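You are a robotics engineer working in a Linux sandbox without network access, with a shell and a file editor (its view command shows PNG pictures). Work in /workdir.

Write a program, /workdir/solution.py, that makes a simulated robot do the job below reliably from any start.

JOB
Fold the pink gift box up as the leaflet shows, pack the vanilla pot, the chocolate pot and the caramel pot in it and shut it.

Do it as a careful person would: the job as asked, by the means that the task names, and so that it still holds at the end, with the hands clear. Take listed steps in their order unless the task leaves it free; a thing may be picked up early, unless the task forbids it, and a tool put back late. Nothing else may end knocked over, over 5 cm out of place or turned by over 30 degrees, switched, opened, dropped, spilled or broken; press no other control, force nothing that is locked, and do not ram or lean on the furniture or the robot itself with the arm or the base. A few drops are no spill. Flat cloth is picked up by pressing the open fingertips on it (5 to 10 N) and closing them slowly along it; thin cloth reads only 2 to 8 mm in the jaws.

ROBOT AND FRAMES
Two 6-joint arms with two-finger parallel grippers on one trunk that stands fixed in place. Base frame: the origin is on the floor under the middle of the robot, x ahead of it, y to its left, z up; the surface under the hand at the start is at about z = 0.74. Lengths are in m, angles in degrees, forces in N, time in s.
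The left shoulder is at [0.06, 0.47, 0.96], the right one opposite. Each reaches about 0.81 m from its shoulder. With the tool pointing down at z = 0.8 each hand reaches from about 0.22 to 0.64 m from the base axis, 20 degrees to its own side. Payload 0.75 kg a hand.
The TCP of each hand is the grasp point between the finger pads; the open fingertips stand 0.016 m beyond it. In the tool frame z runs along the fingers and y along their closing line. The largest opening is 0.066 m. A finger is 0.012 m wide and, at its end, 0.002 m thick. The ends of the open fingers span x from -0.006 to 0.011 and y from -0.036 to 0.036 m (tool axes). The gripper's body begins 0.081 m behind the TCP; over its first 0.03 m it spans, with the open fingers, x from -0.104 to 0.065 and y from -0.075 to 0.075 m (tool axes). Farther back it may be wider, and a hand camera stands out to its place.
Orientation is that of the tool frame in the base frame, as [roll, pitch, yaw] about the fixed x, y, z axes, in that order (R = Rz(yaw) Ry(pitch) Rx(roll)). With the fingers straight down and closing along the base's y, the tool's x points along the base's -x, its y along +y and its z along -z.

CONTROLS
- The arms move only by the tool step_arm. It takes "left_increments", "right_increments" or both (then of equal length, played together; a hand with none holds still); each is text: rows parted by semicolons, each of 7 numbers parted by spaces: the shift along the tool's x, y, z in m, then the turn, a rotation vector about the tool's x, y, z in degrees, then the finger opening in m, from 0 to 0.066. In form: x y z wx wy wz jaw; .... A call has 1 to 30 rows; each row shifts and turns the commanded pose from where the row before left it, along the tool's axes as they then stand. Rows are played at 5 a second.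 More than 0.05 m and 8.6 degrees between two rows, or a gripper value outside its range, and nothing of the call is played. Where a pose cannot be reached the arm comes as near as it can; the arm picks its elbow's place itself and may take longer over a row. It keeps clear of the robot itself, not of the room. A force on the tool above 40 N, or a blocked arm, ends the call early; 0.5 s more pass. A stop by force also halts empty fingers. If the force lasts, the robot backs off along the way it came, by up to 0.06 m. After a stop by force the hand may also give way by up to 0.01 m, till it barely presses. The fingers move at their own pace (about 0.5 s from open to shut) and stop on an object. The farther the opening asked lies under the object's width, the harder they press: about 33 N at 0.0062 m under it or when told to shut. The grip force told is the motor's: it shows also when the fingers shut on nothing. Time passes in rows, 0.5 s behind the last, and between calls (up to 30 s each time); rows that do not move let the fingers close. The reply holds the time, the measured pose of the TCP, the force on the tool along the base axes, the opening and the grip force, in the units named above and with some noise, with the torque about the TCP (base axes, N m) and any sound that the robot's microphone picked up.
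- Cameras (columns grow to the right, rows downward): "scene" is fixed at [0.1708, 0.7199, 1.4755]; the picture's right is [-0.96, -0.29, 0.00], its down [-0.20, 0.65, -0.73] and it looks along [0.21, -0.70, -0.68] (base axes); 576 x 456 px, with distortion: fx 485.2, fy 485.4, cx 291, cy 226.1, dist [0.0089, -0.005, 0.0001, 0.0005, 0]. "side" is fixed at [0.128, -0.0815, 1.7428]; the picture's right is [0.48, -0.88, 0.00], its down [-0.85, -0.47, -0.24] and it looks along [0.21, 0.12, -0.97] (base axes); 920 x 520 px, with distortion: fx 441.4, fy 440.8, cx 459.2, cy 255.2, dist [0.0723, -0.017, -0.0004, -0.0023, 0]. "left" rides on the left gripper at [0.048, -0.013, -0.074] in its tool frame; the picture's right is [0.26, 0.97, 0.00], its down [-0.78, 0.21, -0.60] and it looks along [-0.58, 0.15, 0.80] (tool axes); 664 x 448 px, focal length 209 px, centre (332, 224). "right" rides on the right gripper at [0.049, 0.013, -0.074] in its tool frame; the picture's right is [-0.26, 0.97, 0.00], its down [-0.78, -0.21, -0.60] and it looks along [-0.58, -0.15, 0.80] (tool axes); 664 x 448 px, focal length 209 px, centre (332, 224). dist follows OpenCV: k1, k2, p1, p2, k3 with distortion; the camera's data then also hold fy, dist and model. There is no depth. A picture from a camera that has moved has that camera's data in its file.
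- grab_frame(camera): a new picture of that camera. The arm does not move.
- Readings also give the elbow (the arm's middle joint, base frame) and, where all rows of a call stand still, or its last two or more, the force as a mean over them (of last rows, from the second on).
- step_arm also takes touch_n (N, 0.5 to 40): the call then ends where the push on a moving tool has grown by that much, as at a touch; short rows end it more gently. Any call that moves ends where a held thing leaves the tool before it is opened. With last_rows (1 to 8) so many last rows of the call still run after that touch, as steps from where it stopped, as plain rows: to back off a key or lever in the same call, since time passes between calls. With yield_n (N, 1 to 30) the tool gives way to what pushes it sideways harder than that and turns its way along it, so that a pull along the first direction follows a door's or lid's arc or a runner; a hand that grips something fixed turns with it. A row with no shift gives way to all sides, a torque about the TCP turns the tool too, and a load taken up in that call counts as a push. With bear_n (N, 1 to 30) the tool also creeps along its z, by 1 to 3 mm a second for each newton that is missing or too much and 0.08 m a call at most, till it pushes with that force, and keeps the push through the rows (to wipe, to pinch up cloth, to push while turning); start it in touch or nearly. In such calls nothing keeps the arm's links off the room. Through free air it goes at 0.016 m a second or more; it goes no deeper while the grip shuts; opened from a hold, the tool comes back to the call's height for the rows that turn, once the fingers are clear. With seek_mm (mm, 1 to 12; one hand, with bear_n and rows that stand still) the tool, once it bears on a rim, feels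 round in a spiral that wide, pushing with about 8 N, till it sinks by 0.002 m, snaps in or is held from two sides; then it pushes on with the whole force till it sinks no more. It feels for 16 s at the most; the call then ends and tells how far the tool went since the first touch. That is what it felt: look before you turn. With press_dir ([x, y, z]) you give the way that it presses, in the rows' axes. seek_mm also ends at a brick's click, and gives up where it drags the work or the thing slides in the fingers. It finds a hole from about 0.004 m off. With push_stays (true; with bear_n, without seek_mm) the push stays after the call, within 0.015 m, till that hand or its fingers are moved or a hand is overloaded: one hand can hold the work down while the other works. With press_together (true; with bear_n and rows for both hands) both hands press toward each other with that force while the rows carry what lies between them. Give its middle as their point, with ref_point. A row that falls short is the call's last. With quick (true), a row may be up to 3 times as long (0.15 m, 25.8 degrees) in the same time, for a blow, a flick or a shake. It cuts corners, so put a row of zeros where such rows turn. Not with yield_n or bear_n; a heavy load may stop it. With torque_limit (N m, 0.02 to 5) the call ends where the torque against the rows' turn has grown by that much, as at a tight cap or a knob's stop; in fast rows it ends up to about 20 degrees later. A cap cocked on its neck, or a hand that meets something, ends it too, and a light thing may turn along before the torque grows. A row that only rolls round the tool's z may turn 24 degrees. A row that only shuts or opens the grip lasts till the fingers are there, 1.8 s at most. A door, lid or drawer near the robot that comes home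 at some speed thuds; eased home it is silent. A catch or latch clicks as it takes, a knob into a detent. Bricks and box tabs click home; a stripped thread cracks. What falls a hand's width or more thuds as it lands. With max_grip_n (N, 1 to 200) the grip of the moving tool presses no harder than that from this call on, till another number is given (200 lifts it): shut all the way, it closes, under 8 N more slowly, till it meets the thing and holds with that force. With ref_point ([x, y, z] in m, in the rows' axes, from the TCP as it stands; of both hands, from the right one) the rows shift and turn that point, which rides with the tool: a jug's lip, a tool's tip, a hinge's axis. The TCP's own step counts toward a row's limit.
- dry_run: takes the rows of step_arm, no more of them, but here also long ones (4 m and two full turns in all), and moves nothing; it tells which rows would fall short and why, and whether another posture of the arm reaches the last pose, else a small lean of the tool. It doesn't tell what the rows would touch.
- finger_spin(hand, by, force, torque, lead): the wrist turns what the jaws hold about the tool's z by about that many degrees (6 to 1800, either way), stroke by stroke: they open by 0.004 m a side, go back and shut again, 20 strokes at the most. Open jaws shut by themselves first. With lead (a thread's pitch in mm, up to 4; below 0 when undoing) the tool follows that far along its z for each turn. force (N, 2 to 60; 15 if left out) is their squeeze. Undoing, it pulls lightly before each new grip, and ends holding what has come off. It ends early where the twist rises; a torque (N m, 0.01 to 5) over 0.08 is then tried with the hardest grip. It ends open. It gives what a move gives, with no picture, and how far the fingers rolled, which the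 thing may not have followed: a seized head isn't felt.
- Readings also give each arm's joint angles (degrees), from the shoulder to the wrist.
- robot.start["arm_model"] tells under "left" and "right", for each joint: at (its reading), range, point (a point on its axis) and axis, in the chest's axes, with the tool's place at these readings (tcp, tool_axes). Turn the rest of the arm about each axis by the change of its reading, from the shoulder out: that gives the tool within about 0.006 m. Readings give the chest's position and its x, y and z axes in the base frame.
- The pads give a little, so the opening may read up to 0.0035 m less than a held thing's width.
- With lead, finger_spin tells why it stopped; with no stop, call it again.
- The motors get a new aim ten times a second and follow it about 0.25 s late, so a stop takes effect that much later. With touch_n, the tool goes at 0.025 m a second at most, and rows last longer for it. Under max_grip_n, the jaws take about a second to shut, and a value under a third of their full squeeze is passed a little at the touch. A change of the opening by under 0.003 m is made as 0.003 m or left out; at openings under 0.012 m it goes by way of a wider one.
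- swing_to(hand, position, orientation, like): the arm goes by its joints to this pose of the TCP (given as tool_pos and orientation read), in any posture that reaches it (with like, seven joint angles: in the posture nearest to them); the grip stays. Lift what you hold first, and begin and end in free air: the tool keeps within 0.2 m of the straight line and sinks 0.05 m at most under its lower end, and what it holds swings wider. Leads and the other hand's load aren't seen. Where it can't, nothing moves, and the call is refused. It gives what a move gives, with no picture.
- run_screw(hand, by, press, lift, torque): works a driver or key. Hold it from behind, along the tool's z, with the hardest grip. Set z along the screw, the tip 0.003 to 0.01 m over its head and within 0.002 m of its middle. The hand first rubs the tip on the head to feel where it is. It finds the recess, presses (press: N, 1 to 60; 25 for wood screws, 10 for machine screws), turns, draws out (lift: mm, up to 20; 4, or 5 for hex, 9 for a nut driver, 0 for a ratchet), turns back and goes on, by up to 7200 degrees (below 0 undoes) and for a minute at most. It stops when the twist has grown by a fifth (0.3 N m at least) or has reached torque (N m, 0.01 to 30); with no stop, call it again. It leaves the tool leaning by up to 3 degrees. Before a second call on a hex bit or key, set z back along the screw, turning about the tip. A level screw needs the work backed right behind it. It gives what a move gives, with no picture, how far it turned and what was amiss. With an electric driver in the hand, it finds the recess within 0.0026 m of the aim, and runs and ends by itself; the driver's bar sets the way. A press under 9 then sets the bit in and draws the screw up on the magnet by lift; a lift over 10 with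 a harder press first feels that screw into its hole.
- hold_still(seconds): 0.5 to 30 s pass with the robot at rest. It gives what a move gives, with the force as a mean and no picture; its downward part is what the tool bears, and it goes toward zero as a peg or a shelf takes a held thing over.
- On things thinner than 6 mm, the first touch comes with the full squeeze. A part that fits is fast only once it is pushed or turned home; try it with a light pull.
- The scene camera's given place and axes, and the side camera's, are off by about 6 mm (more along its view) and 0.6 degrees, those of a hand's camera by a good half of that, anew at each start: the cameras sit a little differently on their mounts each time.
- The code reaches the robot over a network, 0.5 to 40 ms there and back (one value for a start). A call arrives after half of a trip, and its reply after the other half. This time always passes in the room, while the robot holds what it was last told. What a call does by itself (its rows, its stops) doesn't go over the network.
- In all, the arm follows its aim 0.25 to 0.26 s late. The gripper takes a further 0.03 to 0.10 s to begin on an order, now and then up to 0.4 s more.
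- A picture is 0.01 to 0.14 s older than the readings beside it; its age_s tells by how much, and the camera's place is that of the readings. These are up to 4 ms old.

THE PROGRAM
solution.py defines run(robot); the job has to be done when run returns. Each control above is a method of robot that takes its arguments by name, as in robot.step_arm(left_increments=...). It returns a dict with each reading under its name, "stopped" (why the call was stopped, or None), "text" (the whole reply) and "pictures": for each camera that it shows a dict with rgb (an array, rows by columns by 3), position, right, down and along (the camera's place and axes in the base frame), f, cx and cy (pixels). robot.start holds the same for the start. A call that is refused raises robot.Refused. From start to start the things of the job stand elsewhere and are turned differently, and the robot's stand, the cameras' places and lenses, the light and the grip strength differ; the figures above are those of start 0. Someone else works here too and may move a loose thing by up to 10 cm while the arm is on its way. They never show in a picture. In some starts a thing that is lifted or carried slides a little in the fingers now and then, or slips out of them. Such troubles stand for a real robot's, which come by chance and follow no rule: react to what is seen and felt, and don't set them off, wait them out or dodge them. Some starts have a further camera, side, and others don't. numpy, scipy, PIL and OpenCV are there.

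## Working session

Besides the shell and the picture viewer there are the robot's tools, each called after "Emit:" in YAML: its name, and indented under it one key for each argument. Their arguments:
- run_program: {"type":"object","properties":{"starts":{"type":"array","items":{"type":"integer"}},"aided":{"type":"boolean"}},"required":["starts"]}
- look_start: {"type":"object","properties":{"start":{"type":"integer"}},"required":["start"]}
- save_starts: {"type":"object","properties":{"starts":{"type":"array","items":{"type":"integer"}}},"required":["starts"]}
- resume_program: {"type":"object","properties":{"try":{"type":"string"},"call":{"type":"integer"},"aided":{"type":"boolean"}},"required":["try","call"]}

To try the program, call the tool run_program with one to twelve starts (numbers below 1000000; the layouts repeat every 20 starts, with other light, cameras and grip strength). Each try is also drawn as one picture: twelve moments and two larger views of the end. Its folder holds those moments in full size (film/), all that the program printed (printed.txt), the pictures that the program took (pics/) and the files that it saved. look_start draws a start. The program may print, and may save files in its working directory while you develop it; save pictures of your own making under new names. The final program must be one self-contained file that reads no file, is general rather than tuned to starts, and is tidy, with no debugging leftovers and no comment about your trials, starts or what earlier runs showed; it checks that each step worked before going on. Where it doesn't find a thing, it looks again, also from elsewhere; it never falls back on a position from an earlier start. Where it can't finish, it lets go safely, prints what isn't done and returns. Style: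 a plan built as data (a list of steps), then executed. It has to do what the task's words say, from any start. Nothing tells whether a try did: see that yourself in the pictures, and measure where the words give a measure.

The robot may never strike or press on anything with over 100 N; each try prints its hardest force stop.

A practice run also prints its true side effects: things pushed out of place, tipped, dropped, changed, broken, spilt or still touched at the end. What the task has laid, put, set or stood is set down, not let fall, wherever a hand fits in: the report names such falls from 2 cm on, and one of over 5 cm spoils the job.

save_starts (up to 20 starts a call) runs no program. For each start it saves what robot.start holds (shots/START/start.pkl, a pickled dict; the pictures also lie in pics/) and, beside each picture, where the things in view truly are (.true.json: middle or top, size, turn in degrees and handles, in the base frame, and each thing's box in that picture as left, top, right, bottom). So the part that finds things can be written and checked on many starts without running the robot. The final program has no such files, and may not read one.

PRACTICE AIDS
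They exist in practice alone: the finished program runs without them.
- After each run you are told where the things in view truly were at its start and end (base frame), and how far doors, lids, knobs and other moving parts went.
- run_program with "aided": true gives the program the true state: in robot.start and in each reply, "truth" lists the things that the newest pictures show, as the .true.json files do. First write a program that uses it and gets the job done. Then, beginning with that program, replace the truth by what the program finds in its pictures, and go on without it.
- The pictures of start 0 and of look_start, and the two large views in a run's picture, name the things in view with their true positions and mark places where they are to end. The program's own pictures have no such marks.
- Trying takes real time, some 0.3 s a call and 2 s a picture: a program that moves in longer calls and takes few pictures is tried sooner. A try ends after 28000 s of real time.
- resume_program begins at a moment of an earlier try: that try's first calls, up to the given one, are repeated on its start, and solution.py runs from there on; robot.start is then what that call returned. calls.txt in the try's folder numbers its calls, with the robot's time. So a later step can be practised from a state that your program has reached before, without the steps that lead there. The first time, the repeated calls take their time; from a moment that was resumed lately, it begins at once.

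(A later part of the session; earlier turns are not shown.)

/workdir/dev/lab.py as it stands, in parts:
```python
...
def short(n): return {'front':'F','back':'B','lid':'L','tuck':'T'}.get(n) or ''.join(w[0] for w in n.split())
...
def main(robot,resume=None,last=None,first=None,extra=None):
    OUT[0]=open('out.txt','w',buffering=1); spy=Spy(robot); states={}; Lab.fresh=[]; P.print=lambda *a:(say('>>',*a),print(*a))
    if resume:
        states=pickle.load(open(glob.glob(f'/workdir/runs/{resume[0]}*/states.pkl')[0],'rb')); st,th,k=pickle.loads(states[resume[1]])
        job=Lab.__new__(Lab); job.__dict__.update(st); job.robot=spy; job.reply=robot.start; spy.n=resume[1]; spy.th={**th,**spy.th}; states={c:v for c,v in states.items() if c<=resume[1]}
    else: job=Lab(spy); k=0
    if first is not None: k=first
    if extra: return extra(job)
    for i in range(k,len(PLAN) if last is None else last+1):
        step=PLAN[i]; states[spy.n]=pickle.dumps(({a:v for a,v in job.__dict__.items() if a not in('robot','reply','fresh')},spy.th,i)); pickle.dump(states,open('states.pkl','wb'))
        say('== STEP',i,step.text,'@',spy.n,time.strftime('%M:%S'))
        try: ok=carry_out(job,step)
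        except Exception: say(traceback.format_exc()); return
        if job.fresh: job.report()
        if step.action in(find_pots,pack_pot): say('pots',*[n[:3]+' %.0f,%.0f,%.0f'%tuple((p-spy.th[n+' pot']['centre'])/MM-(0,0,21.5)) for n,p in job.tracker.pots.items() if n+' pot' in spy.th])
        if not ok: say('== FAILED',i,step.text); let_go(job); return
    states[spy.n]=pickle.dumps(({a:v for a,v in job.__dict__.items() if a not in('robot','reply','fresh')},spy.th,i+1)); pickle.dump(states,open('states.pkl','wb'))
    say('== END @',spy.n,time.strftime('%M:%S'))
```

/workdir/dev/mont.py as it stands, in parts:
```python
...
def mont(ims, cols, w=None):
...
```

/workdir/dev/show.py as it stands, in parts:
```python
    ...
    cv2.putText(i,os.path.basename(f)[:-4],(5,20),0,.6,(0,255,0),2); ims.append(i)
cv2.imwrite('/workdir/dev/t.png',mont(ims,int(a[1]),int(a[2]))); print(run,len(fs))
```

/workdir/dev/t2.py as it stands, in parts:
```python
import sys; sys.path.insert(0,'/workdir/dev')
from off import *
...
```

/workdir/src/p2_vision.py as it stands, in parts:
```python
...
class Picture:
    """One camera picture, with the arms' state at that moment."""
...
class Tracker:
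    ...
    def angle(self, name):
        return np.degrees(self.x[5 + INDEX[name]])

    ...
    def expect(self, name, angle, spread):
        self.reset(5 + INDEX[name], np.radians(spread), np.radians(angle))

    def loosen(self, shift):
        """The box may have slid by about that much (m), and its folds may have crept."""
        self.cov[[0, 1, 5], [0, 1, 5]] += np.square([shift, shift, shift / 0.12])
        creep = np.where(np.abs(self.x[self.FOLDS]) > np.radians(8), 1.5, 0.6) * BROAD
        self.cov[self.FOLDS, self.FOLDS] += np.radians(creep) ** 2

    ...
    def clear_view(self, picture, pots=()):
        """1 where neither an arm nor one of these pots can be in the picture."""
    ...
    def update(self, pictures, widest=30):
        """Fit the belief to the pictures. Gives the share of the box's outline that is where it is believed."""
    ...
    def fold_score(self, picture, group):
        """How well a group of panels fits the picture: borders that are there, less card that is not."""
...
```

Emit:
run_program:
  starts: [6,0,1,2]
  aided: true

```text
start 6: the program ran to its end; ended at 484 s after 229 calls; force stops 4, the hardest at 44 N; side effects: none; picture: runs/090_start6/film.png
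truly, at the start (base frame, m): pink gift box middle [0.35, 0.163, 0.741], turned -108.0 degrees; vanilla pot middle [0.341, -0.184, 0.771], turned -87.0 degrees; pink gift box inside top [0.354, 0.161, 0.742], turned -108.0 degrees; chocolate pot middle [0.428, -0.161, 0.771], turned -75.0 degrees; caramel pot middle [0.515, -0.138, 0.771], turned -63.0 degrees; pink gift box front wall middle [0.275, 0.187, 0.741], turned to 0.0 degrees (shut 90.0, open 0.0); pink gift box back wall middle [0.425, 0.138, 0.741], turned to -0.0 degrees (shut 90.0, open 0.0); pink gift box right outer wall middle [0.308, 0.035, 0.741], turned to -0.0 degrees (shut 90.0, open 0.0); pink gift box right front ear middle [0.237, 0.068, 0.741], turned to -0.0 degrees (shut 90.0, open 0.0); pink gift box right back ear middle [0.384, 0.019, 0.741], turned to 0.0 degrees (shut 90.0, open 0.0); pink gift box right wall top middle [0.299, 0.007, 0.741], turned to -0.0 degrees (shut 90.0, open 0.0); pot board middle [0.428, -0.161, 0.745], turned -75.0 degrees; pink gift box right inner wall middle [0.289, -0.022, 0.741], turned to -0.0 degrees (shut 90.0, open 0.0); pink gift box lid middle [0.499, 0.113, 0.741], turned to -0.0 degrees (shut 90.0, open 0.0); pink gift box left outer wall middle [0.392, 0.29, 0.741], turned to -0.0 degrees (shut 90.0, open 0.0); pink gift box right lid wing middle [0.463, 0.001, 0.741], turned to 0.0 degrees (shut 90.0, open 0.0)
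truly, at the end (base frame, m): pink gift box middle [0.315, 0.19, 0.741], turned -99.0 degrees; vanilla pot middle [0.341, -0.184, 0.771], turned -87.0 degrees; pink gift box inside top [0.319, 0.189, 0.742], turned -99.0 degrees; chocolate pot middle [0.428, -0.161, 0.771], turned -75.0 degrees; caramel pot middle [0.515, -0.138, 0.771], turned -63.0 degrees; pink gift box left lid wing middle [0.448, 0.287, 0.825], turned to 11.2 degrees (shut 90.0, open 0.0); pink gift box left back ear middle [0.405, 0.302, 0.759], turned to 0.3 degrees (shut 90.0, open 0.0); pink gift box tuck flap middle [0.469, 0.164, 0.886], turned to 0.2 degrees (shut 90.0, open 0.0); pink gift box lid middle [0.431, 0.17, 0.822], turned to 15.2 degrees (shut 90.0, open 0.0); pink gift box left inner wall middle [0.346, 0.379, 0.753], turned to 24.4 degrees (shut 90.0, open 0.0); pink gift box left wall top middle [0.342, 0.352, 0.741], turned to 0.6 degrees (shut 90.0, open 0.0); pink gift box left outer wall middle [0.337, 0.322, 0.741], turned to 0.0 degrees (shut 90.0, open 0.0); pink gift box back wall middle [0.386, 0.178, 0.76], turned to 43.6 degrees (shut 90.0, open 0.0); pot board middle [0.428, -0.161, 0.745], turned -75.0 degrees; pink gift box left front ear middle [0.279, 0.322, 0.767], turned to -12.1 degrees (shut 90.0, open 0.0); pink gift box right inner wall middle [0.284, 0.001, 0.752], turned to 23.3 degrees (shut 90.0, open 0.0)
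truly, parts that move: pink gift box front wall turns from 90 (shut) to 0 (open) degrees: 0 at the start, 0 to 149 on the way, 86.9 at the end; pink gift box back wall turns from 90 (shut) to 0 (open) degrees: -0 at the start, -0.1 to 91.8 on the way, 43.6 at the end; pink gift box right outer wall turns from 90 (shut) to 0 (open) degrees: -0 at the start, -0.2 to 0.6 on the way, -0.2 at the end; pink gift box right front ear turns from 90 (shut) to 0 (open) degrees: -0 at the start, -27.3 to -0 on the way, -12.1 at the end; pink gift box right back ear turns from 90 (shut) to 0 (open) degrees: 0 at the start, 0 to 0.5 on the way, 0.4 at the end; pink gift box right wall top turns from 90 (shut) to 0 (open) degrees: -0 at the start, -0.2 to 8.3 on the way, 0.8 at the end; pink gift box right inner wall turns from 90 (shut) to 0 (open) degrees: -0 at the start, -0 to 47.8 on the way, 23.3 at the end; pink gift box lid turns from 90 (shut) to 0 (open) degrees: -0 at the start, -28.2 to 41.4 on the way, 15.2 at the end
  start the front wall: not folded far enough: front
  start the front wall: stopped in row 9 (left hand): the force on the tool passed its limit at 44 N (the readings are from after the stop); the commanded pose is now the measured one
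  start the front wall: not folded far enough: front
  start the front wall: not folded far enough: front
  start the front wall: not folded far enough: front
  start the front wall: not folded far enough: front
  start the front wall: stopped in row 6 (left hand): the force on the tool passed its limit at 44 N (the readings are from after the stop); the commanded pose is now the measured one
  start the left wing: not folded far enough: left wing

start 0: the program ran to its end; ended at 321 s after 134 calls; force stops 0; side effects: none; picture: runs/090_start0/film.png
truly, at the start (base frame, m): pink gift box middle [0.31, 0.139, 0.741], turned -91.0 degrees; vanilla pot middle [0.292, -0.182, 0.771], turned -89.0 degrees; pink gift box inside top [0.314, 0.139, 0.742], turned -91.0 degrees; chocolate pot middle [0.379, -0.161, 0.771], turned -77.0 degrees; caramel pot middle [0.467, -0.141, 0.771], turned -65.0 degrees; pink gift box back wall middle [0.389, 0.137, 0.741], turned to -0.0 degrees (shut 90.0, open 0.0); pink gift box front wall middle [0.231, 0.14, 0.741], turned to 0.0 degrees (shut 90.0, open 0.0); pink gift box left outer wall middle [0.312, 0.273, 0.741], turned to -0.0 degrees (shut 90.0, open 0.0); pink gift box left back ear middle [0.39, 0.263, 0.741], turned to 0.0 degrees (shut 90.0, open 0.0); pink gift box left front ear middle [0.235, 0.266, 0.741], turned to -0.0 degrees (shut 90.0, open 0.0); pink gift box right outer wall middle [0.307, 0.005, 0.741], turned to -0.0 degrees (shut 90.0, open 0.0); pink gift box lid middle [0.467, 0.136, 0.741], turned to -0.0 degrees (shut 90.0, open 0.0); pink gift box left wall top middle [0.313, 0.303, 0.741], turned to -0.0 degrees (shut 90.0, open 0.0); pink gift box right back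 ear middle [0.385, 0.012, 0.741], turned to 0.0 degrees (shut 90.0, open 0.0); pink gift box right front ear middle [0.23, 0.015, 0.741], turned to -0.0 degrees (shut 90.0, open 0.0); pink gift box right wall top middle [0.307, -0.026, 0.741], turned to -0.0 degrees (shut 90.0, open 0.0)
truly, at the end (base frame, m): pink gift box middle [0.345, 0.174, 0.741], turned -89.0 degrees; vanilla pot middle [0.292, -0.182, 0.771], turned -89.0 degrees; pink gift box inside top [0.349, 0.174, 0.742], turned -89.0 degrees; chocolate pot middle [0.379, -0.161, 0.771], turned -77.0 degrees; caramel pot middle [0.467, -0.141, 0.771], turned -65.0 degrees; pink gift box left lid wing middle [0.435, 0.294, 0.837], turned to 13.4 degrees (shut 90.0, open 0.0); pink gift box left back ear middle [0.399, 0.301, 0.767], turned to -1.3 degrees (shut 90.0, open 0.0); pink gift box left inner wall middle [0.341, 0.365, 0.753], turned to 25.3 degrees (shut 90.0, open 0.0); pink gift box left wall top middle [0.342, 0.338, 0.741], turned to 0.7 degrees (shut 90.0, open 0.0); pink gift box tuck flap middle [0.492, 0.177, 0.887], turned to 0.3 degrees (shut 90.0, open 0.0); pink gift box lid middle [0.441, 0.176, 0.832], turned to -33.2 degrees (shut 90.0, open 0.0); pink gift box left outer wall middle [0.343, 0.308, 0.741], turned to -0.0 degrees (shut 90.0, open 0.0); pot board middle [0.379, -0.161, 0.745], turned -77.0 degrees; pink gift box left front ear middle [0.286, 0.298, 0.767], turned to -11.9 degrees (shut 90.0, open 0.0); pink gift box back wall middle [0.401, 0.175, 0.769], turned to 79.8 degrees (shut 90.0, open 0.0); pink gift box right inner wall middle [0.349, -0.017, 0.753], turned to 25.0 degrees (shut 90.0, open 0.0)
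truly, parts that move: pink gift box back wall turns from 90 (shut) to 0 (open) degrees: -0 at the start, -0 to 145.5 on the way, 79.8 at the end; pink gift box front wall turns from 90 (shut) to 0 (open) degrees: 0 at the start, 0 to 148.8 on the way, 87.7 at the end; pink gift box left outer wall turns from 90 (shut) to 0 (open) degrees: -0 at the start, -0.2 to 0.3 on the way, -0 at the end; pink gift box left back ear turns from 90 (shut) to 0 (open) degrees: 0 at the start, -10.2 to 0.4 on the way, -1.3 at the end; pink gift box left front ear turns from 90 (shut) to 0 (open) degrees: -0 at the start, -26.9 to -0 on the way, -11.9 at the end; pink gift box right outer wall turns from 90 (shut) to 0 (open) degrees: -0 at the start, -0.2 to 0.3 on the way, 0.3 at the end; pink gift box lid turns from 90 (shut) to 0 (open) degrees: -0 at the start, -58.2 to 6.7 on the way, -33.2 at the end; pink gift box left wall top turns from 90 (shut) to 0 (open) degrees: -0 at the start, -0.2 to 9 on the way, 0.7 at the end
  start the left wing: not folded far enough: left wing

start 1: the program ran to its end; ended at 296 s after 124 calls; force stops 0; side effects: none; picture: runs/090_start1/film.png
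truly, at the start (base frame, m): pink gift box middle [0.33, 0.145, 0.741], turned -103.0 degrees; vanilla pot middle [0.313, -0.228, 0.771], turned -73.0 degrees; pink gift box inside top [0.333, 0.144, 0.742], turned -103.0 degrees; chocolate pot middle [0.392, -0.185, 0.771], turned -61.0 degrees; caramel pot middle [0.471, -0.142, 0.771], turned -49.0 degrees; pink gift box back wall middle [0.407, 0.127, 0.741], turned to -0.0 degrees (shut 90.0, open 0.0); pink gift box front wall middle [0.253, 0.162, 0.741], turned to 0.0 degrees (shut 90.0, open 0.0); pink gift box right outer wall middle [0.3, 0.014, 0.741], turned to -0.0 degrees (shut 90.0, open 0.0); pink gift box right back ear middle [0.377, 0.005, 0.741], turned to 0.0 degrees (shut 90.0, open 0.0); pink gift box right front ear middle [0.226, 0.039, 0.741], turned to -0.0 degrees (shut 90.0, open 0.0); pink gift box left outer wall middle [0.359, 0.276, 0.741], turned to -0.0 degrees (shut 90.0, open 0.0); pink gift box right wall top middle [0.293, -0.015, 0.741], turned to -0.0 degrees (shut 90.0, open 0.0); pink gift box lid middle [0.483, 0.11, 0.741], turned to -0.0 degrees (shut 90.0, open 0.0); pink gift box left back ear middle [0.433, 0.25, 0.741], turned to 0.0 degrees (shut 90.0, open 0.0); pink gift box left front ear middle [0.282, 0.284, 0.741], turned to -0.0 degrees (shut 90.0, open 0.0); pot board middle [0.392, -0.185, 0.745], turned -61.0 degrees
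truly, at the end (base frame, m): pink gift box middle [0.308, 0.192, 0.741], turned -95.0 degrees; vanilla pot middle [0.313, -0.228, 0.771], turned -73.0 degrees; pink gift box inside top [0.312, 0.192, 0.742], turned -95.0 degrees; chocolate pot middle [0.392, -0.185, 0.771], turned -61.0 degrees; caramel pot middle [0.471, -0.142, 0.771], turned -49.0 degrees; pink gift box left lid wing middle [0.429, 0.299, 0.826], turned to 11.1 degrees (shut 90.0, open 0.0); pink gift box left back ear middle [0.39, 0.311, 0.759], turned to 0.1 degrees (shut 90.0, open 0.0); pink gift box tuck flap middle [0.453, 0.179, 0.891], turned to 0.1 degrees (shut 90.0, open 0.0); pink gift box lid middle [0.422, 0.182, 0.823], turned to 23.5 degrees (shut 90.0, open 0.0); pink gift box left inner wall middle [0.326, 0.383, 0.753], turned to 23.6 degrees (shut 90.0, open 0.0); pink gift box left wall top middle [0.323, 0.356, 0.741], turned to 0.4 degrees (shut 90.0, open 0.0); pink gift box left outer wall middle [0.321, 0.325, 0.741], turned to 0.4 degrees (shut 90.0, open 0.0); pot board middle [0.392, -0.185, 0.745], turned -61.0 degrees; pink gift box back wall middle [0.38, 0.185, 0.76], turned to 41.6 degrees (shut 90.0, open 0.0); pink gift box left front ear middle [0.264, 0.322, 0.767], turned to -10.7 degrees (shut 90.0, open 0.0); pink gift box right inner wall middle [0.291, 0.001, 0.751], turned to 21.9 degrees (shut 90.0, open 0.0)
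truly, parts that move: pink gift box back wall turns from 90 (shut) to 0 (open) degrees: -0 at the start, -0 to 95.1 on the way, 41.6 at the end; pink gift box front wall turns from 90 (shut) to 0 (open) degrees: 0 at the start, 0 to 148.2 on the way, 87 at the end; pink gift box right outer wall turns from 90 (shut) to 0 (open) degrees: -0 at the start, -0.2 to 0.4 on the way, 0.4 at the end; pink gift box right back ear turns from 90 (shut) to 0 (open) degrees: 0 at the start, 0 to 0.1 on the way, 0.1 at the end; pink gift box right front ear turns from 90 (shut) to 0 (open) degrees: -0 at the start, -25.1 to -0 on the way, -10.7 at the end; pink gift box left outer wall turns from 90 (shut) to 0 (open) degrees: -0 at the start, -0.2 to 0.8 on the way, 0.4 at the end; pink gift box right wall top turns from 90 (shut) to 0 (open) degrees: -0 at the start, -0.2 to 8.7 on the way, 0.9 at the end; pink gift box lid turns from 90 (shut) to 0 (open) degrees: -0 at the start, -32.2 to 54.2 on the way, 23.5 at the end

start 2: the program ran to its end; ended at 295 s after 122 calls; force stops 0; side effects: none; picture: runs/090_start2/film.png
truly, at the start (base frame, m): pink gift box middle [0.315, 0.155, 0.741], turned -105.0 degrees; vanilla pot middle [0.318, -0.211, 0.771], turned -72.0 degrees; pink gift box inside top [0.318, 0.153, 0.742], turned -105.0 degrees; chocolate pot middle [0.396, -0.167, 0.771], turned -60.0 degrees; caramel pot middle [0.474, -0.122, 0.771], turned -48.0 degrees; pot board middle [0.396, -0.167, 0.745], turned -60.0 degrees; pink gift box right inner wall middle [0.264, -0.033, 0.741], turned to -0.0 degrees (shut 90.0, open 0.0); pink gift box right wall top middle [0.272, -0.004, 0.741], turned to -0.0 degrees (shut 90.0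, open 0.0); pink gift box right back ear middle [0.356, 0.013, 0.741], turned to 0.0 degrees (shut 90.0, open 0.0); pink gift box right outer wall middle [0.279, 0.025, 0.741], turned to -0.0 degrees (shut 90.0, open 0.0); pink gift box right lid wing middle [0.436, -0.001, 0.741], turned to 0.0 degrees (shut 90.0, open 0.0); pink gift box back wall middle [0.391, 0.134, 0.741], turned to -0.0 degrees (shut 90.0, open 0.0); pink gift box front wall middle [0.239, 0.175, 0.741], turned to 0.0 degrees (shut 90.0, open 0.0); pink gift box left outer wall middle [0.35, 0.284, 0.741], turned to -0.0 degrees (shut 90.0, open 0.0); pink gift box right front ear middle [0.207, 0.054, 0.741], turned to -0.0 degrees (shut 90.0, open 0.0); pink gift box lid middle [0.466, 0.113, 0.741], turned to -0.0 degrees (shut 90.0, open 0.0)
truly, at the end (base frame, m): pink gift box middle [0.345, 0.186, 0.741], turned -94.0 degrees; vanilla pot middle [0.318, -0.211, 0.771], turned -72.0 degrees; pink gift box inside top [0.349, 0.186, 0.742], turned -94.0 degrees; chocolate pot middle [0.396, -0.167, 0.771], turned -60.0 degrees; caramel pot middle [0.474, -0.122, 0.771], turned -48.0 degrees; pink gift box left lid wing middle [0.446, 0.298, 0.836], turned to 12.2 degrees (shut 90.0, open 0.0); pink gift box left back ear middle [0.409, 0.308, 0.767], turned to -1.3 degrees (shut 90.0, open 0.0); pink gift box left inner wall middle [0.357, 0.377, 0.753], turned to 25.5 degrees (shut 90.0, open 0.0); pink gift box left wall top middle [0.355, 0.35, 0.741], turned to 0.7 degrees (shut 90.0, open 0.0); pink gift box tuck flap middle [0.493, 0.177, 0.886], turned to 0.3 degrees (shut 90.0, open 0.0); pink gift box left outer wall middle [0.353, 0.32, 0.741], turned to -0.0 degrees (shut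 90.0, open 0.0); pink gift box lid middle [0.441, 0.18, 0.832], turned to -32.8 degrees (shut 90.0, open 0.0); pink gift box left front ear middle [0.296, 0.314, 0.767], turned to -11.9 degrees (shut 90.0, open 0.0); pink gift box back wall middle [0.401, 0.183, 0.769], turned to 78.9 degrees (shut 90.0, open 0.0); pot board middle [0.396, -0.167, 0.745], turned -60.0 degrees; pink gift box right inner wall middle [0.333, -0.005, 0.752], turned to 23.3 degrees (shut 90.0, open 0.0)
truly, parts that move: pink gift box right inner wall turns from 90 (shut) to 0 (open) degrees: -0 at the start, -0 to 50.3 on the way, 23.3 at the end; pink gift box right wall top turns from 90 (shut) to 0 (open) degrees: -0 at the start, -0.6 to 8.8 on the way, -0.6 at the end; pink gift box right back ear turns from 90 (shut) to 0 (open) degrees: 0 at the start, 0 to 0.2 on the way, 0.1 at the end; pink gift box right outer wall turns from 90 (shut) to 0 (open) degrees: -0 at the start, -0.2 to 0.5 on the way, 0.5 at the end; pink gift box right lid wing turns from 90 (shut) to 0 (open) degrees: 0 at the start, 0 to 0.2 on the way, 0.2 at the end; pink gift box back wall turns from 90 (shut) to 0 (open) degrees: -0 at the start, -0 to 144.4 on the way, 78.9 at the end; pink gift box front wall turns from 90 (shut) to 0 (open) degrees: 0 at the start, 0 to 148.9 on the way, 87.6 at the end; pink gift box left outer wall turns from 90 (shut) to 0 (open) degrees: -0 at the start, -0.2 to 0.5 on the way, -0 at the end
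```

```bash
cd /workdir; for s in 6 0 1 2; do echo S$s; grep "== " runs/090_start$s/out.txt | awk '{print $3,$(NF-1),$NF}' | tr '\n' ';'; echo; done; head -30 /tmp/top.log | cut -c1-170; pkill top
```

```text
S6
0 2 40:11;1 5 40:19;2 6 40:26;3 22 41:15;4 135 47:14;5 148 48:39;6 171 51:39;7 184 53:30;8 199 55:32;9 213 57:00;@ 229 58:05;
S0
0 2 40:12;1 5 40:20;2 6 40:28;3 22 41:15;4 38 42:39;5 51 43:35;6 76 45:11;7 88 46:00;8 103 47:04;9 119 48:48;@ 134 51:24;
S1
0 2 40:12;1 5 40:20;2 6 40:28;3 22 41:14;4 38 42:39;5 51 43:37;6 64 44:24;7 77 45:19;8 92 46:14;9 108 47:26;@ 124 49:47;
S2
0 2 40:11;1 5 40:19;2 6 40:27;3 22 41:15;4 36 42:31;5 50 43:36;6 63 44:26;7 76 45:22;8 91 46:15;9 107 47:27;@ 122 49:44;
top - 01:38:42 up  9:44,  0 users,  load average: 0.01, 0.06, 0.13
%Cpu(s):  4.5 us,  9.1 sy,  0.0 ni, 86.4 id,  0.0 wa,  0.0 hi,  0.0 si,  0.0 st 
 9929 agent     20   0    4324   2692   2336 S   0.0   0.1   0:00.00 grep -E ^top|python|%Cpu
top - 01:39:02 up  9:45,  0 users,  load average: 0.01, 0.05, 0.12
%Cpu(s):  0.3 us,  0.2 sy,  0.0 ni, 99.6 id,  0.0 wa,  0.0 hi,  0.0 si,  0.0 st 
 9929 agent     20   0    4520   2736   2336 S   0.0   0.1   0:00.00 grep -E ^top|python|%Cpu
top - 01:39:22 up  9:45,  0 users,  load average: 0.00, 0.05, 0.12
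%Cpu(s):  0.3 us,  0.2 sy,  0.0 ni, 99.4 id,  0.0 wa,  0.0 hi,  0.0 si,  0.0 st 
 9929 agent     20   0    4520   2744   2336 S   0.0   0.1   0:00.00 grep -E ^top|python|%Cpu
top - 01:39:42 up  9:45,  0 users,  load average: 0.00, 0.04, 0.12
%Cpu(s):  0.3 us,  0.2 sy,  0.0 ni, 99.5 id,  0.0 wa,  0.0 hi,  0.0 si,  0.0 st 
 9929 agent     20   0    4520   2752   2336 S   0.0   0.1   0:00.00 grep -E ^top|python|%Cpu
top - 01:40:02 up  9:46,  0 users,  load average: 0.00, 0.04, 0.11
%Cpu(s):  0.2 us,  0.2 sy,  0.0 ni, 99.5 id,  0.0 wa,  0.0 hi,  0.0 si,  0.0 st 
 9929 agent     20   0    4520   2760   2336 S   0.0   0.1   0:00.00 grep -E ^top|python|%Cpu
top - 01:40:22 up  9:46,  0 users,  load average: 0.66, 0.18, 0.16
%Cpu(s): 36.0 us, 11.7 sy,  0.0 ni, 51.6 id,  0.3 wa,  0.0 hi,  0.1 si,  0.3 st 
```

```bash
cd /workdir; sed -n '/== STEP 9/,$p' runs/090_start1/out.txt | cut -c1-200; sed -n '/== STEP 9/,$p' runs/090_start2/out.txt | cut -c1-200; sed -n '/== STEP 9/,$p' runs/090_start6/out.txt | cut -c1-200;  sed -n '/== STEP 2/,/== STEP 4/p' runs/090_start6/out.txt | cut -c1-170 | head -50
```

```text
== STEP 9 raise the back wall @ 108 47:26
109 crease_back:151 l -153,146,95 e2.2,1.1,-0.4 j59.5/0 | L=1
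110 look crease_back:151 l 100/119 err -2,-1,-0.7 | 
111 crease_back:154 l -84,105,54 e-0.6,-1.1,-1.0 j50.5/0 | 
112 crease_back:154 l -84,105,54 e0.6,-0.1,0.1 j50.5/0 | 
113 crease_back:155 l -84,105,54 e-0.3,-0.6,0.0 j0.9/29 | lw=7
114 crease_back:156 l -84,33,66 e-3.9,10.3,8.6 j1.0/29 | box 342,180,741 -90 t0 B=95 lw=4 L=-32
115 crease_back:157 r 102,-24,65 e-1.4,-1.5,-0.3 j16.0/0 | box 337,179,742 -90 t0 B=92 L=-30
116 crease_back:157 r 329,-21,181 e-0.5,-0.0,0.4 j66.0/0 | box 308,180,742 -92 t1 B=68 lw=6 L=-8
117 crease_back:158 l -84,4,48 e-1.9,4.6,2.7 j0.9/29 | box 260,184,754 -92 t14 B=45 L=54
119 crease_back:160 l -84,64,72 e-1.2,-1.0,0.5 j0.9/29 | box 301,182,784 -93 t16 L=23
120 crease_back:161 l -162,103,123 e-1.6,-1.1,0.4 j16.9/0 | box 308,192,741 -95 t0 B=42 lw=11
121 crease_back:164 l -163,102,123 e-0.2,0.2,0.1 j65.7/0 | 
124 look crease_back:164 l 119/272 s 201/350 r 41/80 err 45,-15,4.1 B 96!!(42) L -38!!(24) | 
== END @ 124 49:47
== STEP 9 raise the back wall @ 107 47:27
108 crease_back:151 l -153,146,95 e1.5,1.1,-0.4 j59.8/0 | L=1
109 look crease_back:151 l 137/152 err 2,0,0.1 rfe -6(-12) | 
110 crease_back:154 l -84,105,54 e0.6,-1.1,0.4 j49.7/0 | 
111 crease_back:154 l -84,105,54 e-0.8,-0.4,0.2 j49.7/0 | 
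112 crease_back:155 l -84,105,54 e-0.1,1.3,0.6 j0.7/33 | B=43 lw=7 L=3
113 crease_back:156 l -84,33,66 e-2.7,8.8,9.7 j0.7/34 | box 341,186,741 -92 t0 B=100 lw=4 L=-38
114 crease_back:157 r 102,-24,66 e-2.2,0.1,0.6 j15.8/0 | box 338,185,741 -92 t0
115 crease_back:157 r 337,-14,180 e-1.6,0.3,0.6 j65.9/0 | box 336,185,742 -93 t0
116 crease_back:158 l -84,4,48 e2.0,1.4,9.0 j0.7/33 | box 344,183,741 -94 t0 B=143 lbe=-3 L=-56
118 crease_back:160 l -84,64,72 e1.0,1.8,2.6 j0.7/33 | box 346,184,741 -94 t0 B=89 lbe=-1 lw=7 L=-38
119 crease_back:161 l -160,106,125 e-0.5,0.7,-0.3 j16.9/0 | box 345,186,741 -94 t0 B=79 lw=12 L=-33
120 crease_back:164 l -160,106,124 e-0.3,0.4,1.0 j65.5/0 | 
122 look crease_back:164 l 281/283 s 228/230 err 2,1,0.3 B 81(79) L -35(-33) | 
== END @ 122 49:44
== STEP 9 raise the back wall @ 213 57:00
214 crease_back:151 l -153,144,96 e2.6,0.4,1.6 j59.8/0 | 
215 look crease_back:151 l 118/140 err -6,2,0.9 rfe -4!!(-12) | 
216 crease_back:154 l -84,104,55 e0.8,1.2,1.5 j49.6/0 | L=1
217 crease_back:154 l -84,104,55 e0.6,-0.1,1.0 j49.6/0 | 
218 crease_back:155 l -84,104,55 e-0.4,-1.4,-1.2 j1.0/28 | lw=7
219 crease_back:156 l -84,33,66 e-5.9,10.1,7.3 j1.0/28 | box 350,182,741 -95 t0 B=92 lw=4 L=-28
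220 crease_back:157 r 101,-25,65 e-1.1,1.1,-1.8 j16.0/0 | box 317,182,744 -97 t2 B=66 lw=6 L=-6
221 crease_back:157 r 333,6,180 e-1.9,0.2,1.1 j66.0/0 | 
222 crease_back:158 l -84,4,48 e-0.7,20.3,21.5 j1.0/28 | box 308,184,743 -97 t1 B=63 lo=2 L=26
224 crease_back:160 l -84,64,72 e-1.9,-3.3,-2.1 j1.0/28 | box 312,187,770 -98 t8 B=45 F=87 L=15
225 crease_back:161 l -162,101,120 e-1.9,-1.6,-2.8 j17.0/0 | box 315,190,741 -99 t0 lo=0 lw=11
226 crease_back:164 l -164,100,117 e-0.2,0.1,0.3 j65.6/0 | 
229 look crease_back:164 l 157/219 s 155/311 r 16/79 err 35,-5,2.0 B 93!!(44) L -38!!(15) | 
== END @ 229 58:05
== STEP 2 slide the blank between the hands @ 6 40:26
7 drag_blank:35 l -185,15,101 e-0.3,0.1,-0.1 j66.0/0 r 185,15,102 e0.9,0.3,-1.5 j66.0/0 | 
9 look drag_blank:37 l 121/143 r 190/212 err -5,0,0.1 | 
10 drag_blank:35 l -185,15,26 e0.5,-0.2,-0.3 j66.0/0 r 185,15,27 e-0.2,-0.4,0.1 j66.0/0 | 
12 look drag_blank:37 l 110/114 r 116/145 err -5,0,0.2 | 
13 drag_blank:44 l -185,15,13 e-0.9,-1.3,-0.5 j0.0/20 r 185,15,14 e1.8,-0.8,-2.2 j0.0/22 | 
14 drag_blank:45 l -185,15,1 e-0.4,-1.2,-1.3 j0.0/20 F0,0,11 r 185,15,2 e-0.1,0.1,1.0 j0.0/22 F-1,0,12 | 
15 drag_blank:46 l -193,-46,0 e-0.0,1.9,0.4 j0.0/21 F-1,2,3 r 159,68,2 e3.2,5.1,0.3 j0.0/22 F5,1,11 | box 352,174,741 -93 t0
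16 drag_blank:47 l -185,15,16 e0.1,-0.8,-0.9 j0.0/20 r 185,15,16 e-0.2,0.7,0.6 j0.0/22 | 
17 drag_blank:35 l -185,15,101 e-0.7,0.6,-2.0 j66.0/0 r 185,15,101 e0.4,2.1,3.3 j65.6/0 | 
19 look drag_blank:37 l 99/121 r 194/214 err -6,1,0.8 | 
20 drag_blank:35 l -185,15,26 e0.4,-0.4,0.4 j66.0/0 r 185,15,26 e-1.3,1.6,1.2 j65.6/0 | 
22 look drag_blank:37 l 111/113 r 115/146 err -6,1,0.9 | 
== STEP 3 start the front wall @ 22 41:15
23 pry:62 r 75,25,101 e-1.8,-2.9,0.8 j0.0/22 | 
24 pry:62 r 75,25,15 e1.7,0.9,0.6 j0.0/22 | 
25 pry:62 r 75,25,1 e1.5,1.8,1.2 j0.0/21 F-5,3,23 | 
26 pry:66 l -40,-76,49 e1.5,0.5,0.3 j66.0/0 | 
27 look pry:66 l 80/82 err -8,2,0.9 | 
28 pry:67 l -40,-76,8 e-1.4,-0.7,1.9 j66.0/0 | 
29 pry:67 l -40,-76,8 e-1.3,-0.7,-0.3 j66.0/0 | 
30 pry:67 l -40,-76,8 e0.0,0.5,-0.3 j66.0/0 | 
31 pry:69 l -40,-76,-1 e0.9,-0.3,0.3 j65.6/0 F-1,1,40 | 
32 TEXT ['stopped in row 1 (left hand): the force on the tool passed its limit at 44 N (the readings are from after the stop); the commanded']
33 pry:75 l -40,-73,8 e2.2,-0.2,1.7 j42.2/0 F-4,-4,3 | 
34 pry:79 l -40,-76,70 e9.7,8.2,15.7 j66.0/0 | 
36 look pry:82 l 88/93 s 283/285 err -8,0,0.7 F 0(-0) | 
>>   start the front wall: not folded far enough: front
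37 pry:66 l -40,-76,49 e9.4,8.5,14.7 j66.0/0 | 
39 pry:66 l -40,-76,49 e1.1,1.4,-0.4 j66.0/0 | 
40 look pry:66 l 80/82 err -9,0,0.8 | 
41 pry:67 l -40,-76,8 e0.8,-0.3,-0.2 j66.0/0 | 
42 pry:67 l -40,-76,8 e0.9,-0.0,-1.1 j66.0/0 | 
43 pry:67 l -40,-76,8 e-0.4,-0.7,0.9 j66.0/0 | 
44 pry:69 l -40,-76,-1 e-1.2,0.5,0.3 j66.0/0 F-1,-2,33 | 
46 TEXT ['stopped in row 9 (left hand): the force on the tool passed its limit at 44 N (the readings are from after the stop); the commanded']
47 pry:75 l -40,-71,8 e-0.8,-7.1,-6.4 j58.5/0 | box 350,174,741 -92 t0
>>   start the front wall: stopped in row 9 (left hand): the force on the tool passed its limit at 44 N (the readings are from after the stop); the commanded pose is now 
48 let_go:44 l -40,-77,71 e-1.0,1.2,-0.9 j65.6/0 | 
49 let_go:44 l -214,-43,160 e1.7,-0.7,-0.1 j65.6/0 | 
50 let_go:44 r 102,16,67 e-10.3,6.1,39.2 j16.0/0 | box 348,173,741 -93 t0
51 let_go:44 r 325,-21,180 e-3.4,1.7,19.9 j66.0/0 | 
53 let_go:44 r 325,-21,180 e0.2,2.2,0.2 j66.0/0 | 
56 look carry_out:58 l 175/178 r 102/109 s 365/366 err -8,1,0.7 F 2(1) | 
57 pry:62 r 75,25,101 e-2.3,-1.4,-0.7 j0.0/22 | 
58 pry:62 r 75,25,15 e0.2,-1.8,-1.3 j0.0/22 | 
59 pry:62 r 75,25,1 e0.2,0.5,1.0 j0.0/22 F5,-3,20 | 
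60 pry:66 l -40,-76,49 e-2.0,-0.0,0.6 j65.6/0 | 
61 look pry:66 l 78/81 err -8,2,0.7 | 
62 pry:67 l -40,-76,8 e-0.3,-1.3,1.1 j65.6/0 | 
```

```bash
cd /workdir; for f in runs/089_start6 runs/090_start*; do echo $f; grep -E "pry:(69|75|79)|look pry:82|TEXT" $f/out.txt | awk '/pry:69/{printf "\n%s %s %s %s :",$1,$4,$5,$7} /pry:75/{printf " %s %s",$6,$7} /TEXT/{printf " STOP"} /look/{s=$0; sub(/.*err [^ ]* /,"",s); printf "  => %s",substr(s,1,30)}'; echo; done; ls dev | head -80 | tr '\n' ' '
```

```text
runs/089_start6

31 -40,-76,-1 e0.6,0.3,0.1 F-3,-0,30 : j58.1/10 F-5,-9,27 j53.0/10 F-5,-11,28 j53.0/10 F-2,-6,34  => F 19(18) | 
56 -116,169,-1 e0.3,-0.4,-1.2 F-1,-6,23 : j41.1/0 F2,-1,17  => lw 3(0) rfe -4(-9) | 
67 -116,169,-1 e-0.7,-0.8,-1.4 F-0,1,27 : j48.3/0 F1,1,20 j42.5/0 F1,-3,17  => lw 7(3) rfe -4(-9) | 
79 -116,169,-1 e0.0,-1.6,-1.3 F0,1,25 : j60.5/5 F-5,-10,24 j58.1/5 F-3,-5,22 j58.1/5 F-3,-3,24  => lw 16(20) rfe -4(-9) | 
92 -190,22,-1 e-0.8,-1.5,-0.7 F-1,-1,25 : j61.2/6 F-4,-8,26 j57.5/6 F-5,-6,26 j57.5/6 F-1,-1,29  => li 25(25) rfe -4(-9) | 
107 190,-22,-1 e1.0,0.1,1.1 F9,5,30 : j60.5/6 F10,7,13 j56.4/5 F2,-1,24 j56.4/4 F1,-1,25  => rt -5(1) ri 32!!(24) |  STOP
runs/090_start0

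31 -40,-76,-1 e-0.8,-0.4,0.1 F-1,-1,29 : j60.4/9 F-5,-6,23 j57.1/9 F-3,-9,27 j57.0/10 F-0,-2,30  => F 18(20) | 
57 -116,169,-1 e-1.3,1.1,0.4 F-2,-0,29 : j59.5/5 F-6,-11,25 j42.8/0 F-1,-4,19  => lw 9(7) rfe -4!!(-12) | 
69 -116,169,-1 e0.4,0.2,-0.0 F-1,-0,27 : j60.4/6 F-4,-8,26 j57.6/5 F-6,-10,25 j57.6/4 F-2,-2,27  => lw 20(23) rfe -4!!(-12) | 
81 -190,22,-1 e0.1,-0.5,-0.1 F-1,-2,26 : j62.1/6 F-3,-7,24 j58.5/5 F-5,-7,25 j58.5/4 F-2,-2,27  => lfe -4!!(-12) li 26(26) rfe -4
96 190,-22,-1 e-0.3,0.6,-0.1 F2,2,29 : j62.2/5 F10,6,11 j58.7/4 F0,0,25 j58.3/6 F-0,1,27  => lfe -4!!(-12) ri 26(25) | 
runs/090_start1

31 -40,-76,-1 e0.1,-0.1,0.1 F2,3,30 : j59.9/11 F-6,-7,26 j55.6/10 F-4,-10,28 j55.6/11 F-1,-4,32  => F 17(20) | 
57 -116,169,-1 e0.7,0.7,-1.1 F1,3,25 : j61.5/4 F-4,-5,20 j56.9/6 F-5,-4,20 j56.8/5 F-4,-4,23  => lw 15(17) | 
70 -190,22,-1 e-0.0,0.4,-0.5 F-1,0,24 : j60.7/6 F-4,-3,22 j57.0/5 F-5,-4,26 j56.9/4 F-1,1,30  => li 24(24) | 
85 190,-22,-1 e1.5,0.6,1.1 F5,3,26 : j59.6/6 F10,4,12 j54.4/6 F7,3,20 j54.3/5 F7,3,22  => ri 25(22) | 
runs/090_start2

30 -40,-76,-1 e-0.5,-0.7,1.1 F-3,-5,28 : j61.9/10 F-6,-7,27 j41.0/0 F1,1,16  => F 14(16) | 
56 -116,169,-1 e1.7,1.2,0.1 F-0,1,26 : j62.6/4 F-4,-7,22 j60.1/6 F-5,-6,23 j60.1/5 F-1,3,27  => lw 15(19) rfe -4!!(-12) | 
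69 -190,22,-1 e0.5,0.2,0.4 F-1,-2,22 : j63.4/4 F-3,-4,22 j59.0/3 F-5,-4,25 j59.0/6 F1,3,28  => li 26(26) rfe -4!!(-12) | 
84 190,-22,-1 e-0.0,0.5,1.8 F-12,-6,30 : j61.9/5 F9,4,14 j58.7/4 F2,0,26 j58.3/6 F1,-2,27  => rfe -5!!(-12) ri 25(23) | 
runs/090_start6

31 -40,-76,-1 e0.9,-0.3,0.3 F-1,1,40 : STOP j42.2/0 F-4,-4,3  => F 0(-0) | 
44 -40,-76,-1 e-1.2,0.5,0.3 F-1,-2,33 : STOP j58.5/0 |
65 -40,-76,-1 e-0.0,1.3,0.6 F-1,-1,34 : STOP j42.8/0 F-4,-4,2  => F -7!!(1) | 
77 -40,-76,-1 e-0.6,-0.7,0.3 F-0,-1,23 : j58.1/10 F-7,-9,27 j54.4/11 F-6,-11,30 j54.4/10 F0,-2,30  => F 2!!(20) | 
90 -40,-76,-1 e-0.1,-0.6,0.2 F-2,-3,25 : j49.3/10 F-6,-12,28 j48.3/11 F-1,-5,28  => F -10!!(33) | 
102 -40,-76,-1 e-0.4,-0.3,0.2 F-1,-2,33 :  => F 7!!(33) |  STOP
112 -40,-76,-1 e-0.7,-0.6,0.9 | :
130 -40,-76,-1 e0.6,0.3,0.5 F-1,0,33 : j42.2/1 F-1,-2,19  => F 31(33) | 
154 -116,169,-1 e0.0,-0.6,-1.0 F-1,-3,24 : j42.8/0 F1,2,17  => lw 4(1) rfe -4!!(-12) | 
164 -116,169,-1 e-0.3,-1.3,-0.9 F-0,-1,28 : j60.9/4 F-4,-8,23 j58.8/7 F-5,-9,24 j58.5/7 F-4,-7,25  => lw 16(19) rfe -4!!(-12) | 
177 -190,22,-1 e0.1,-0.8,-0.4 F-2,0,22 : j62.2/6 F-3,-5,22 j57.5/6 F-5,-4,23 j57.5/6 F-4,-1,26  => li 24(25) rfe -4!!(-12) | 
192 190,-22,-1 e0.8,0.1,1.1 F-3,-1,29 : j60.5/6 F8,5,13 j56.4/6 F2,1,25 j56.4/5 F4,1,24  => rfe -4!!(-12) ri 28(24) | 
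__pycache__ an1.py an2.py an3.py an4.py an5.py box0.py c1_model.py c2_vision.py c3_arm.py cam.py dbg.py fing.py flat.png kin.py lab.py last.sh lib0.py lib1.py m_scene.png mont.py off.py s2.py s3.py show.py sk.py sub.py t.png t1.py t2.png t2.py t3.py t4.py t5.py test1.py v1.py 
```

```bash
cd /workdir; grep -n "look pry:82" runs/090_start6/out.txt | head -5 | cut -c1-150; cat dev/mont.py; cat > dev/ov.py <<'E'
import sys,glob,cv2,os
sys.path.insert(0,'/workdir/dev')
from mont import mont
# ov.py run cols width call...
run=glob.glob('/workdir/runs/'+sys.argv[1]+'*')[0]; ims=[]
for n in sys.argv[4:]:
    for f in sorted(glob.glob(run+'/ov_%03d_*.jpg'%int(n))):
        i=cv2.imread(f); cv2.putText(i,os.path.basename(f)[3:-4],(5,20),0,.6,(0,255,0),2); ims.append(i)
cv2.imwrite('/workdir/dev/t.png',mont(ims,int(sys.argv[2]),int(sys.argv[3])))
E
python3 dev/ov.py 090_start6 2 664 85 86 97 98
```

```text
32:36 look pry:82 l 88/93 s 283/285 err -8,0,0.7 F 0(-0) | 
62:70 look pry:82 l 65/94 s 284/286 err -9,2,0.5 F -7!!(1) | 
74:84 look pry:82 l 65/83 s 268/286 err -9,3,0.0 F 2!!(20) | 
85:96 look pry:82 l 64/85 s 264/284 err -9,2,0.3 F -10!!(33) | 
94:106 look pry:82 l 66/84 s 266/284 err -9,3,0.9 F 7!!(33) | 
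import cv2, numpy as np, sys
def mont(ims, cols, w=None):
    if w: ims=[cv2.resize(i,(w,int(i.shape[0]*w/i.shape[1])),interpolation=cv2.INTER_AREA if w<i.shape[1] else cv2.INTER_CUBIC) for i in ims]
    H=max(i.shape[0] for i in ims); W=max(i.shape[1] for i in ims)
    rows=(len(ims)+cols-1)//cols
    M=np.zeros((rows*H,cols*W,3),np.uint8)
    for k,i in enumerate(ims):
        r,c=divmod(k,cols); M[r*H:r*H+i.shape[0],c*W:c*W+i.shape[1]]=i
    return M
```

View /workdir/dev/t.png

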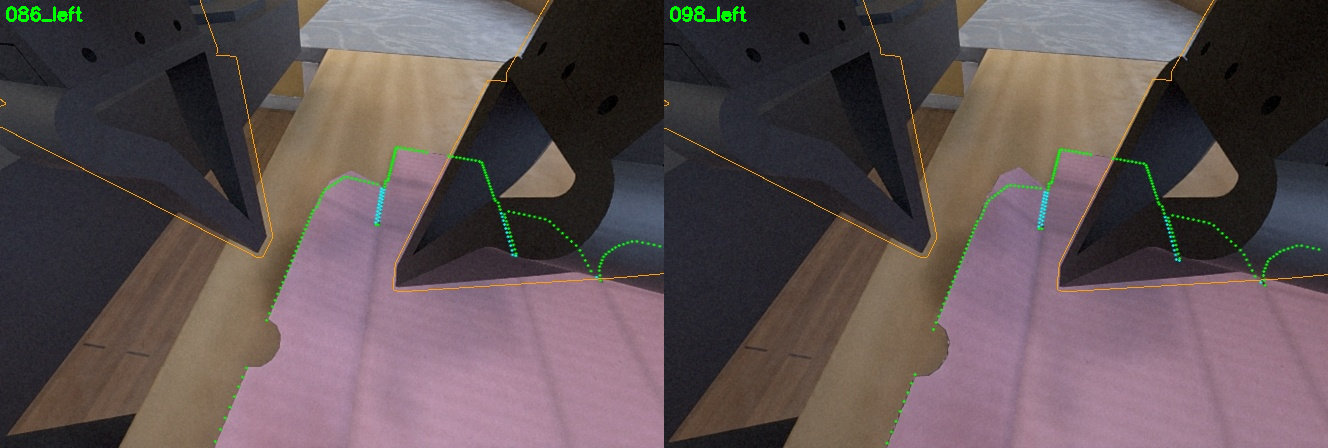

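```bash
cd /workdir; cat > dev/rp.py <<'E'
"""replay saved looks offline"""
import sys,pickle,glob,time,os
os.environ['OMP_NUM_THREADS']=os.environ['OPENBLAS_NUM_THREADS']='1'
sys.path.insert(0,'/workdir/dev')
from lab import *
def load(f):
    pre,folds,pics,th=pickle.load(open(f,'rb')); tr=pickle.loads(pre); out=[]
    for cam,png,d in pics:
        t=d['told']; p=Picture(cam,dict(rgb=cv2.imdecode(png,1),right=t[:3,0],down=t[:3,1],along=t[:3,2],position=t[:3,3],f=d['focal'][0],fy=d['focal'][1],cx=d['centre'][0]+.5,cy=d['centre'][1]+.5,dist=d['lens']),d['joints'],d['jaws']); out.append(p)
    return tr,folds,out,th
def line(tr,th,folds):
    txt=[]
    if 'pink gift box' in th: b=th['pink gift box']; txt.append('err %.0f,%.0f,%.1f'%(*((tr.x[:2]-b['centre'][:2])/MM),np.degrees(tr.x[5])-b['yaw']))
    txt+=['%s %.0f%s(%.0f)'%(short(n),tr.angle(n),'!!' if abs(tr.angle(n)-th[n]['now'])>7 else '',th[n]['now']) for n in INDEX if n in th and n!='floor' and (n in (folds or ()) or abs(tr.angle(n)-th[n]['now'])>4)]
    txt+=['%s %.0f(?)'%(short(n),tr.angle(n)) for n in folds or () if n not in th]
    return ' '.join(txt)
E
cat > dev/r1.py <<'E'
from rp import *
for n in (70,84,96):
    tr,folds,pics,th=load('/workdir/runs/090_start6/look_%03d.pkl'%n); print(n,folds,line(tr,th,folds), 'sd',np.sqrt(np.diag(tr.cov))[:6]*1000)
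    tr.loosen(2*MM)
    for p in pics: p.clear=tr.clear_view(p)
    g=CARRIES[INDEX['front']]
    x0=tr.x.copy(),tr.cov.copy()
    for a in range(-12,40,4):
        tr.x,tr.cov=x0[0].copy(),x0[1].copy(); tr.expect('front',a,3); s=[round(float(tr.fold_score(p,g)),1) for p in pics]; t=time.time(); m=tr.update(pics); 
        print(a,s,round(m,2),[(int(p.matches.sum()),len(p.matches)) for p in pics],line(tr,th,folds),[round(float(tr.fold_score(p,np.ones(17,bool))),1) for p in pics],round(time.time()-t,2))
E
cd dev; python3 r1.py
```

```text
70 {'front': np.float64(7.0)} err -15,1,3.7 F 2(1) sd [1.4 1.7 0.8 0.1 0.1 5.1]
-12 [-18.9, 4.3] 0.93 [(70, 94), (284, 286)] err -9,2,0.5 F -6!!(1) [25.4, 104.2] 0.54
-8 [-27.4, 1.2] 0.97 [(85, 94), (285, 287)] err -9,2,0.4 F -3(1) [26.9, 104.2] 0.51
-4 [-35.8, 0.8] 0.98 [(87, 93), (285, 287)] err -8,2,0.4 F -1(1) [28.2, 104.2] 0.5
0 [-38.7, -3.0] 0.98 [(87, 93), (285, 287)] err -8,2,0.3 F 1(1) [28.4, 104.3] 0.59
4 [-39.3, -8.5] 0.98 [(87, 93), (285, 287)] err -8,2,0.4 F 2(1) [28.3, 104.7] 0.55
8 [-39.9, -11.5] 0.98 [(87, 93), (286, 288)] err -8,2,0.4 F 4(1) [28.2, 104.7] 0.52
12 [-40.3, -13.3] 0.97 [(82, 92), (286, 287)] err -8,2,0.4 F 8!!(1) [28.0, 100.5] 0.61
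16 [-39.9, -13.6] 0.91 [(73, 92), (271, 288)] err -8,2,0.5 F 16!!(1) [23.6, 99.3] 0.63
20 [-40.2, -15.1] 0.89 [(69, 91), (267, 286)] err -8,2,0.4 F 21!!(1) [17.9, 97.1] 0.6
24 [-39.2, -15.7] 0.88 [(67, 91), (267, 288)] err -8,2,0.4 F 24!!(1) [15.9, 96.2] 0.56
28 [-38.0, -16.9] 0.88 [(66, 91), (265, 287)] err -8,2,0.4 F 27!!(1) [15.1, 94.9] 0.56
32 [-35.7, -17.3] 0.87 [(63, 91), (265, 288)] err -9,2,0.4 F 30!!(1) [12.8, 93.1] 0.55
36 [-29.1, -17.0] 0.84 [(51, 91), (266, 287)] err -9,2,0.5 F 32!!(1) [10.5, 92.3] 0.5
84 {'front': 19.0} err -11,4,0.2 F -5!!(20) sd [1.5 1.8 0.8 0.1 0.1 5.5]
-12 [3.8, 1.1] 0.8 [(31, 85), (265, 285)] err -8,3,-0.1 F -12!!(20) [1.4, 97.7] 0.58
-8 [5.8, 3.7] 0.85 [(46, 83), (266, 286)] err -9,3,0.0 F -3!!(20) [20.2, 102.6] 0.52
-4 [7.0, 7.2] 0.9 [(64, 83), (268, 286)] err -9,3,0.0 F -0!!(20) [25.1, 104.1] 0.48
0 [6.4, 9.4] 0.9 [(65, 83), (269, 287)] err -9,3,0.0 F 2!!(20) [26.5, 105.6] 0.48
4 [-7.5, 9.8] 0.92 [(68, 82), (270, 286)] err -8,3,-0.0 F 6!!(20) [29.6, 106.1] 0.62
8 [-13.1, 10.2] 0.98 [(76, 82), (284, 286)] err -8,3,-0.1 F 10!!(20) [32.1, 106.5] 0.69
12 [-14.9, 9.8] 0.99 [(80, 82), (284, 286)] err -8,3,-0.1 F 15(20) [32.5, 106.8] 0.52
16 [-16.0, 9.7] 0.99 [(82, 84), (283, 285)] err -8,3,-0.0 F 17(20) [33.0, 106.8] 0.54
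20 [-16.9, 9.7] 0.99 [(81, 83), (284, 286)] err -8,3,-0.0 F 20(20) [33.6, 106.4] 0.56
24 [-13.7, 7.2] 0.99 [(80, 82), (283, 285)] err -8,3,-0.0 F 22(20) [33.0, 106.8] 0.55
28 [-3.2, 4.6] 0.96 [(70, 82), (283, 286)] err -8,3,0.0 F 25(20) [32.0, 106.0] 0.55
32 [4.2, 4.0] 0.95 [(65, 79), (283, 286)] err -9,3,0.0 F 28!!(20) [28.3, 106.4] 0.54
36 [2.8, 4.2] 0.94 [(59, 78), (282, 285)] err -9,3,0.0 F 30!!(20) [25.2, 106.1] 0.62
96 {'front': 19.0} err -11,3,0.8 F 3!!(33) sd [1.4 2.  0.8 0.1 0.1 5.5]
-12 [4.2, -1.2] 0.89 [(63, 85), (264, 284)] err -9,2,0.3 F -10!!(33) [16.9, 93.1] 0.62
-8 [-14.3, -0.5] 0.89 [(64, 85), (264, 284)] err -9,2,0.3 F -8!!(33) [17.6, 93.0] 0.64
-4 [-23.1, 2.7] 0.89 [(65, 85), (264, 284)] err -9,2,0.3 F -6!!(33) [18.0, 93.2] 0.62
0 [-25.7, 6.5] 0.84 [(43, 85), (266, 286)] err -9,2,0.2 F -1!!(33) [12.7, 96.5] 0.63
4 [-26.0, 8.4] 0.81 [(35, 85), (265, 285)] err -9,2,0.2 F 3!!(33) [2.0, 100.1] 0.61
8 [-25.5, 8.8] 0.82 [(34, 84), (268, 287)] err -9,2,0.2 F 8!!(33) [-2.7, 102.7] 0.59
12 [-25.7, 9.0] 0.85 [(33, 84), (283, 287)] err -9,2,0.2 F 13!!(33) [-3.1, 102.3] 0.6
16 [-25.6, 8.7] 0.87 [(36, 83), (284, 286)] err -9,2,0.2 F 17!!(33) [-0.6, 103.1] 0.59
20 [-24.7, 8.5] 0.88 [(41, 82), (284, 287)] err -9,2,0.2 F 23!!(33) [6.7, 102.4] 0.58
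24 [-23.1, 8.0] 0.9 [(45, 81), (282, 285)] err -9,2,0.2 F 27(33) [19.3, 102.4] 0.6
28 [-20.2, 8.2] 0.99 [(79, 80), (283, 285)] err -9,2,0.3 F 32(33) [28.3, 102.1] 0.59
32 [-18.4, 7.9] 0.99 [(78, 80), (282, 285)] err -9,2,0.3 F 33(33) [28.0, 102.2] 0.51
36 [-8.0, 8.0] 0.99 [(78, 80), (282, 285)] err -9,2,0.3 F 34(33) [27.9, 102.1] 0.6
```

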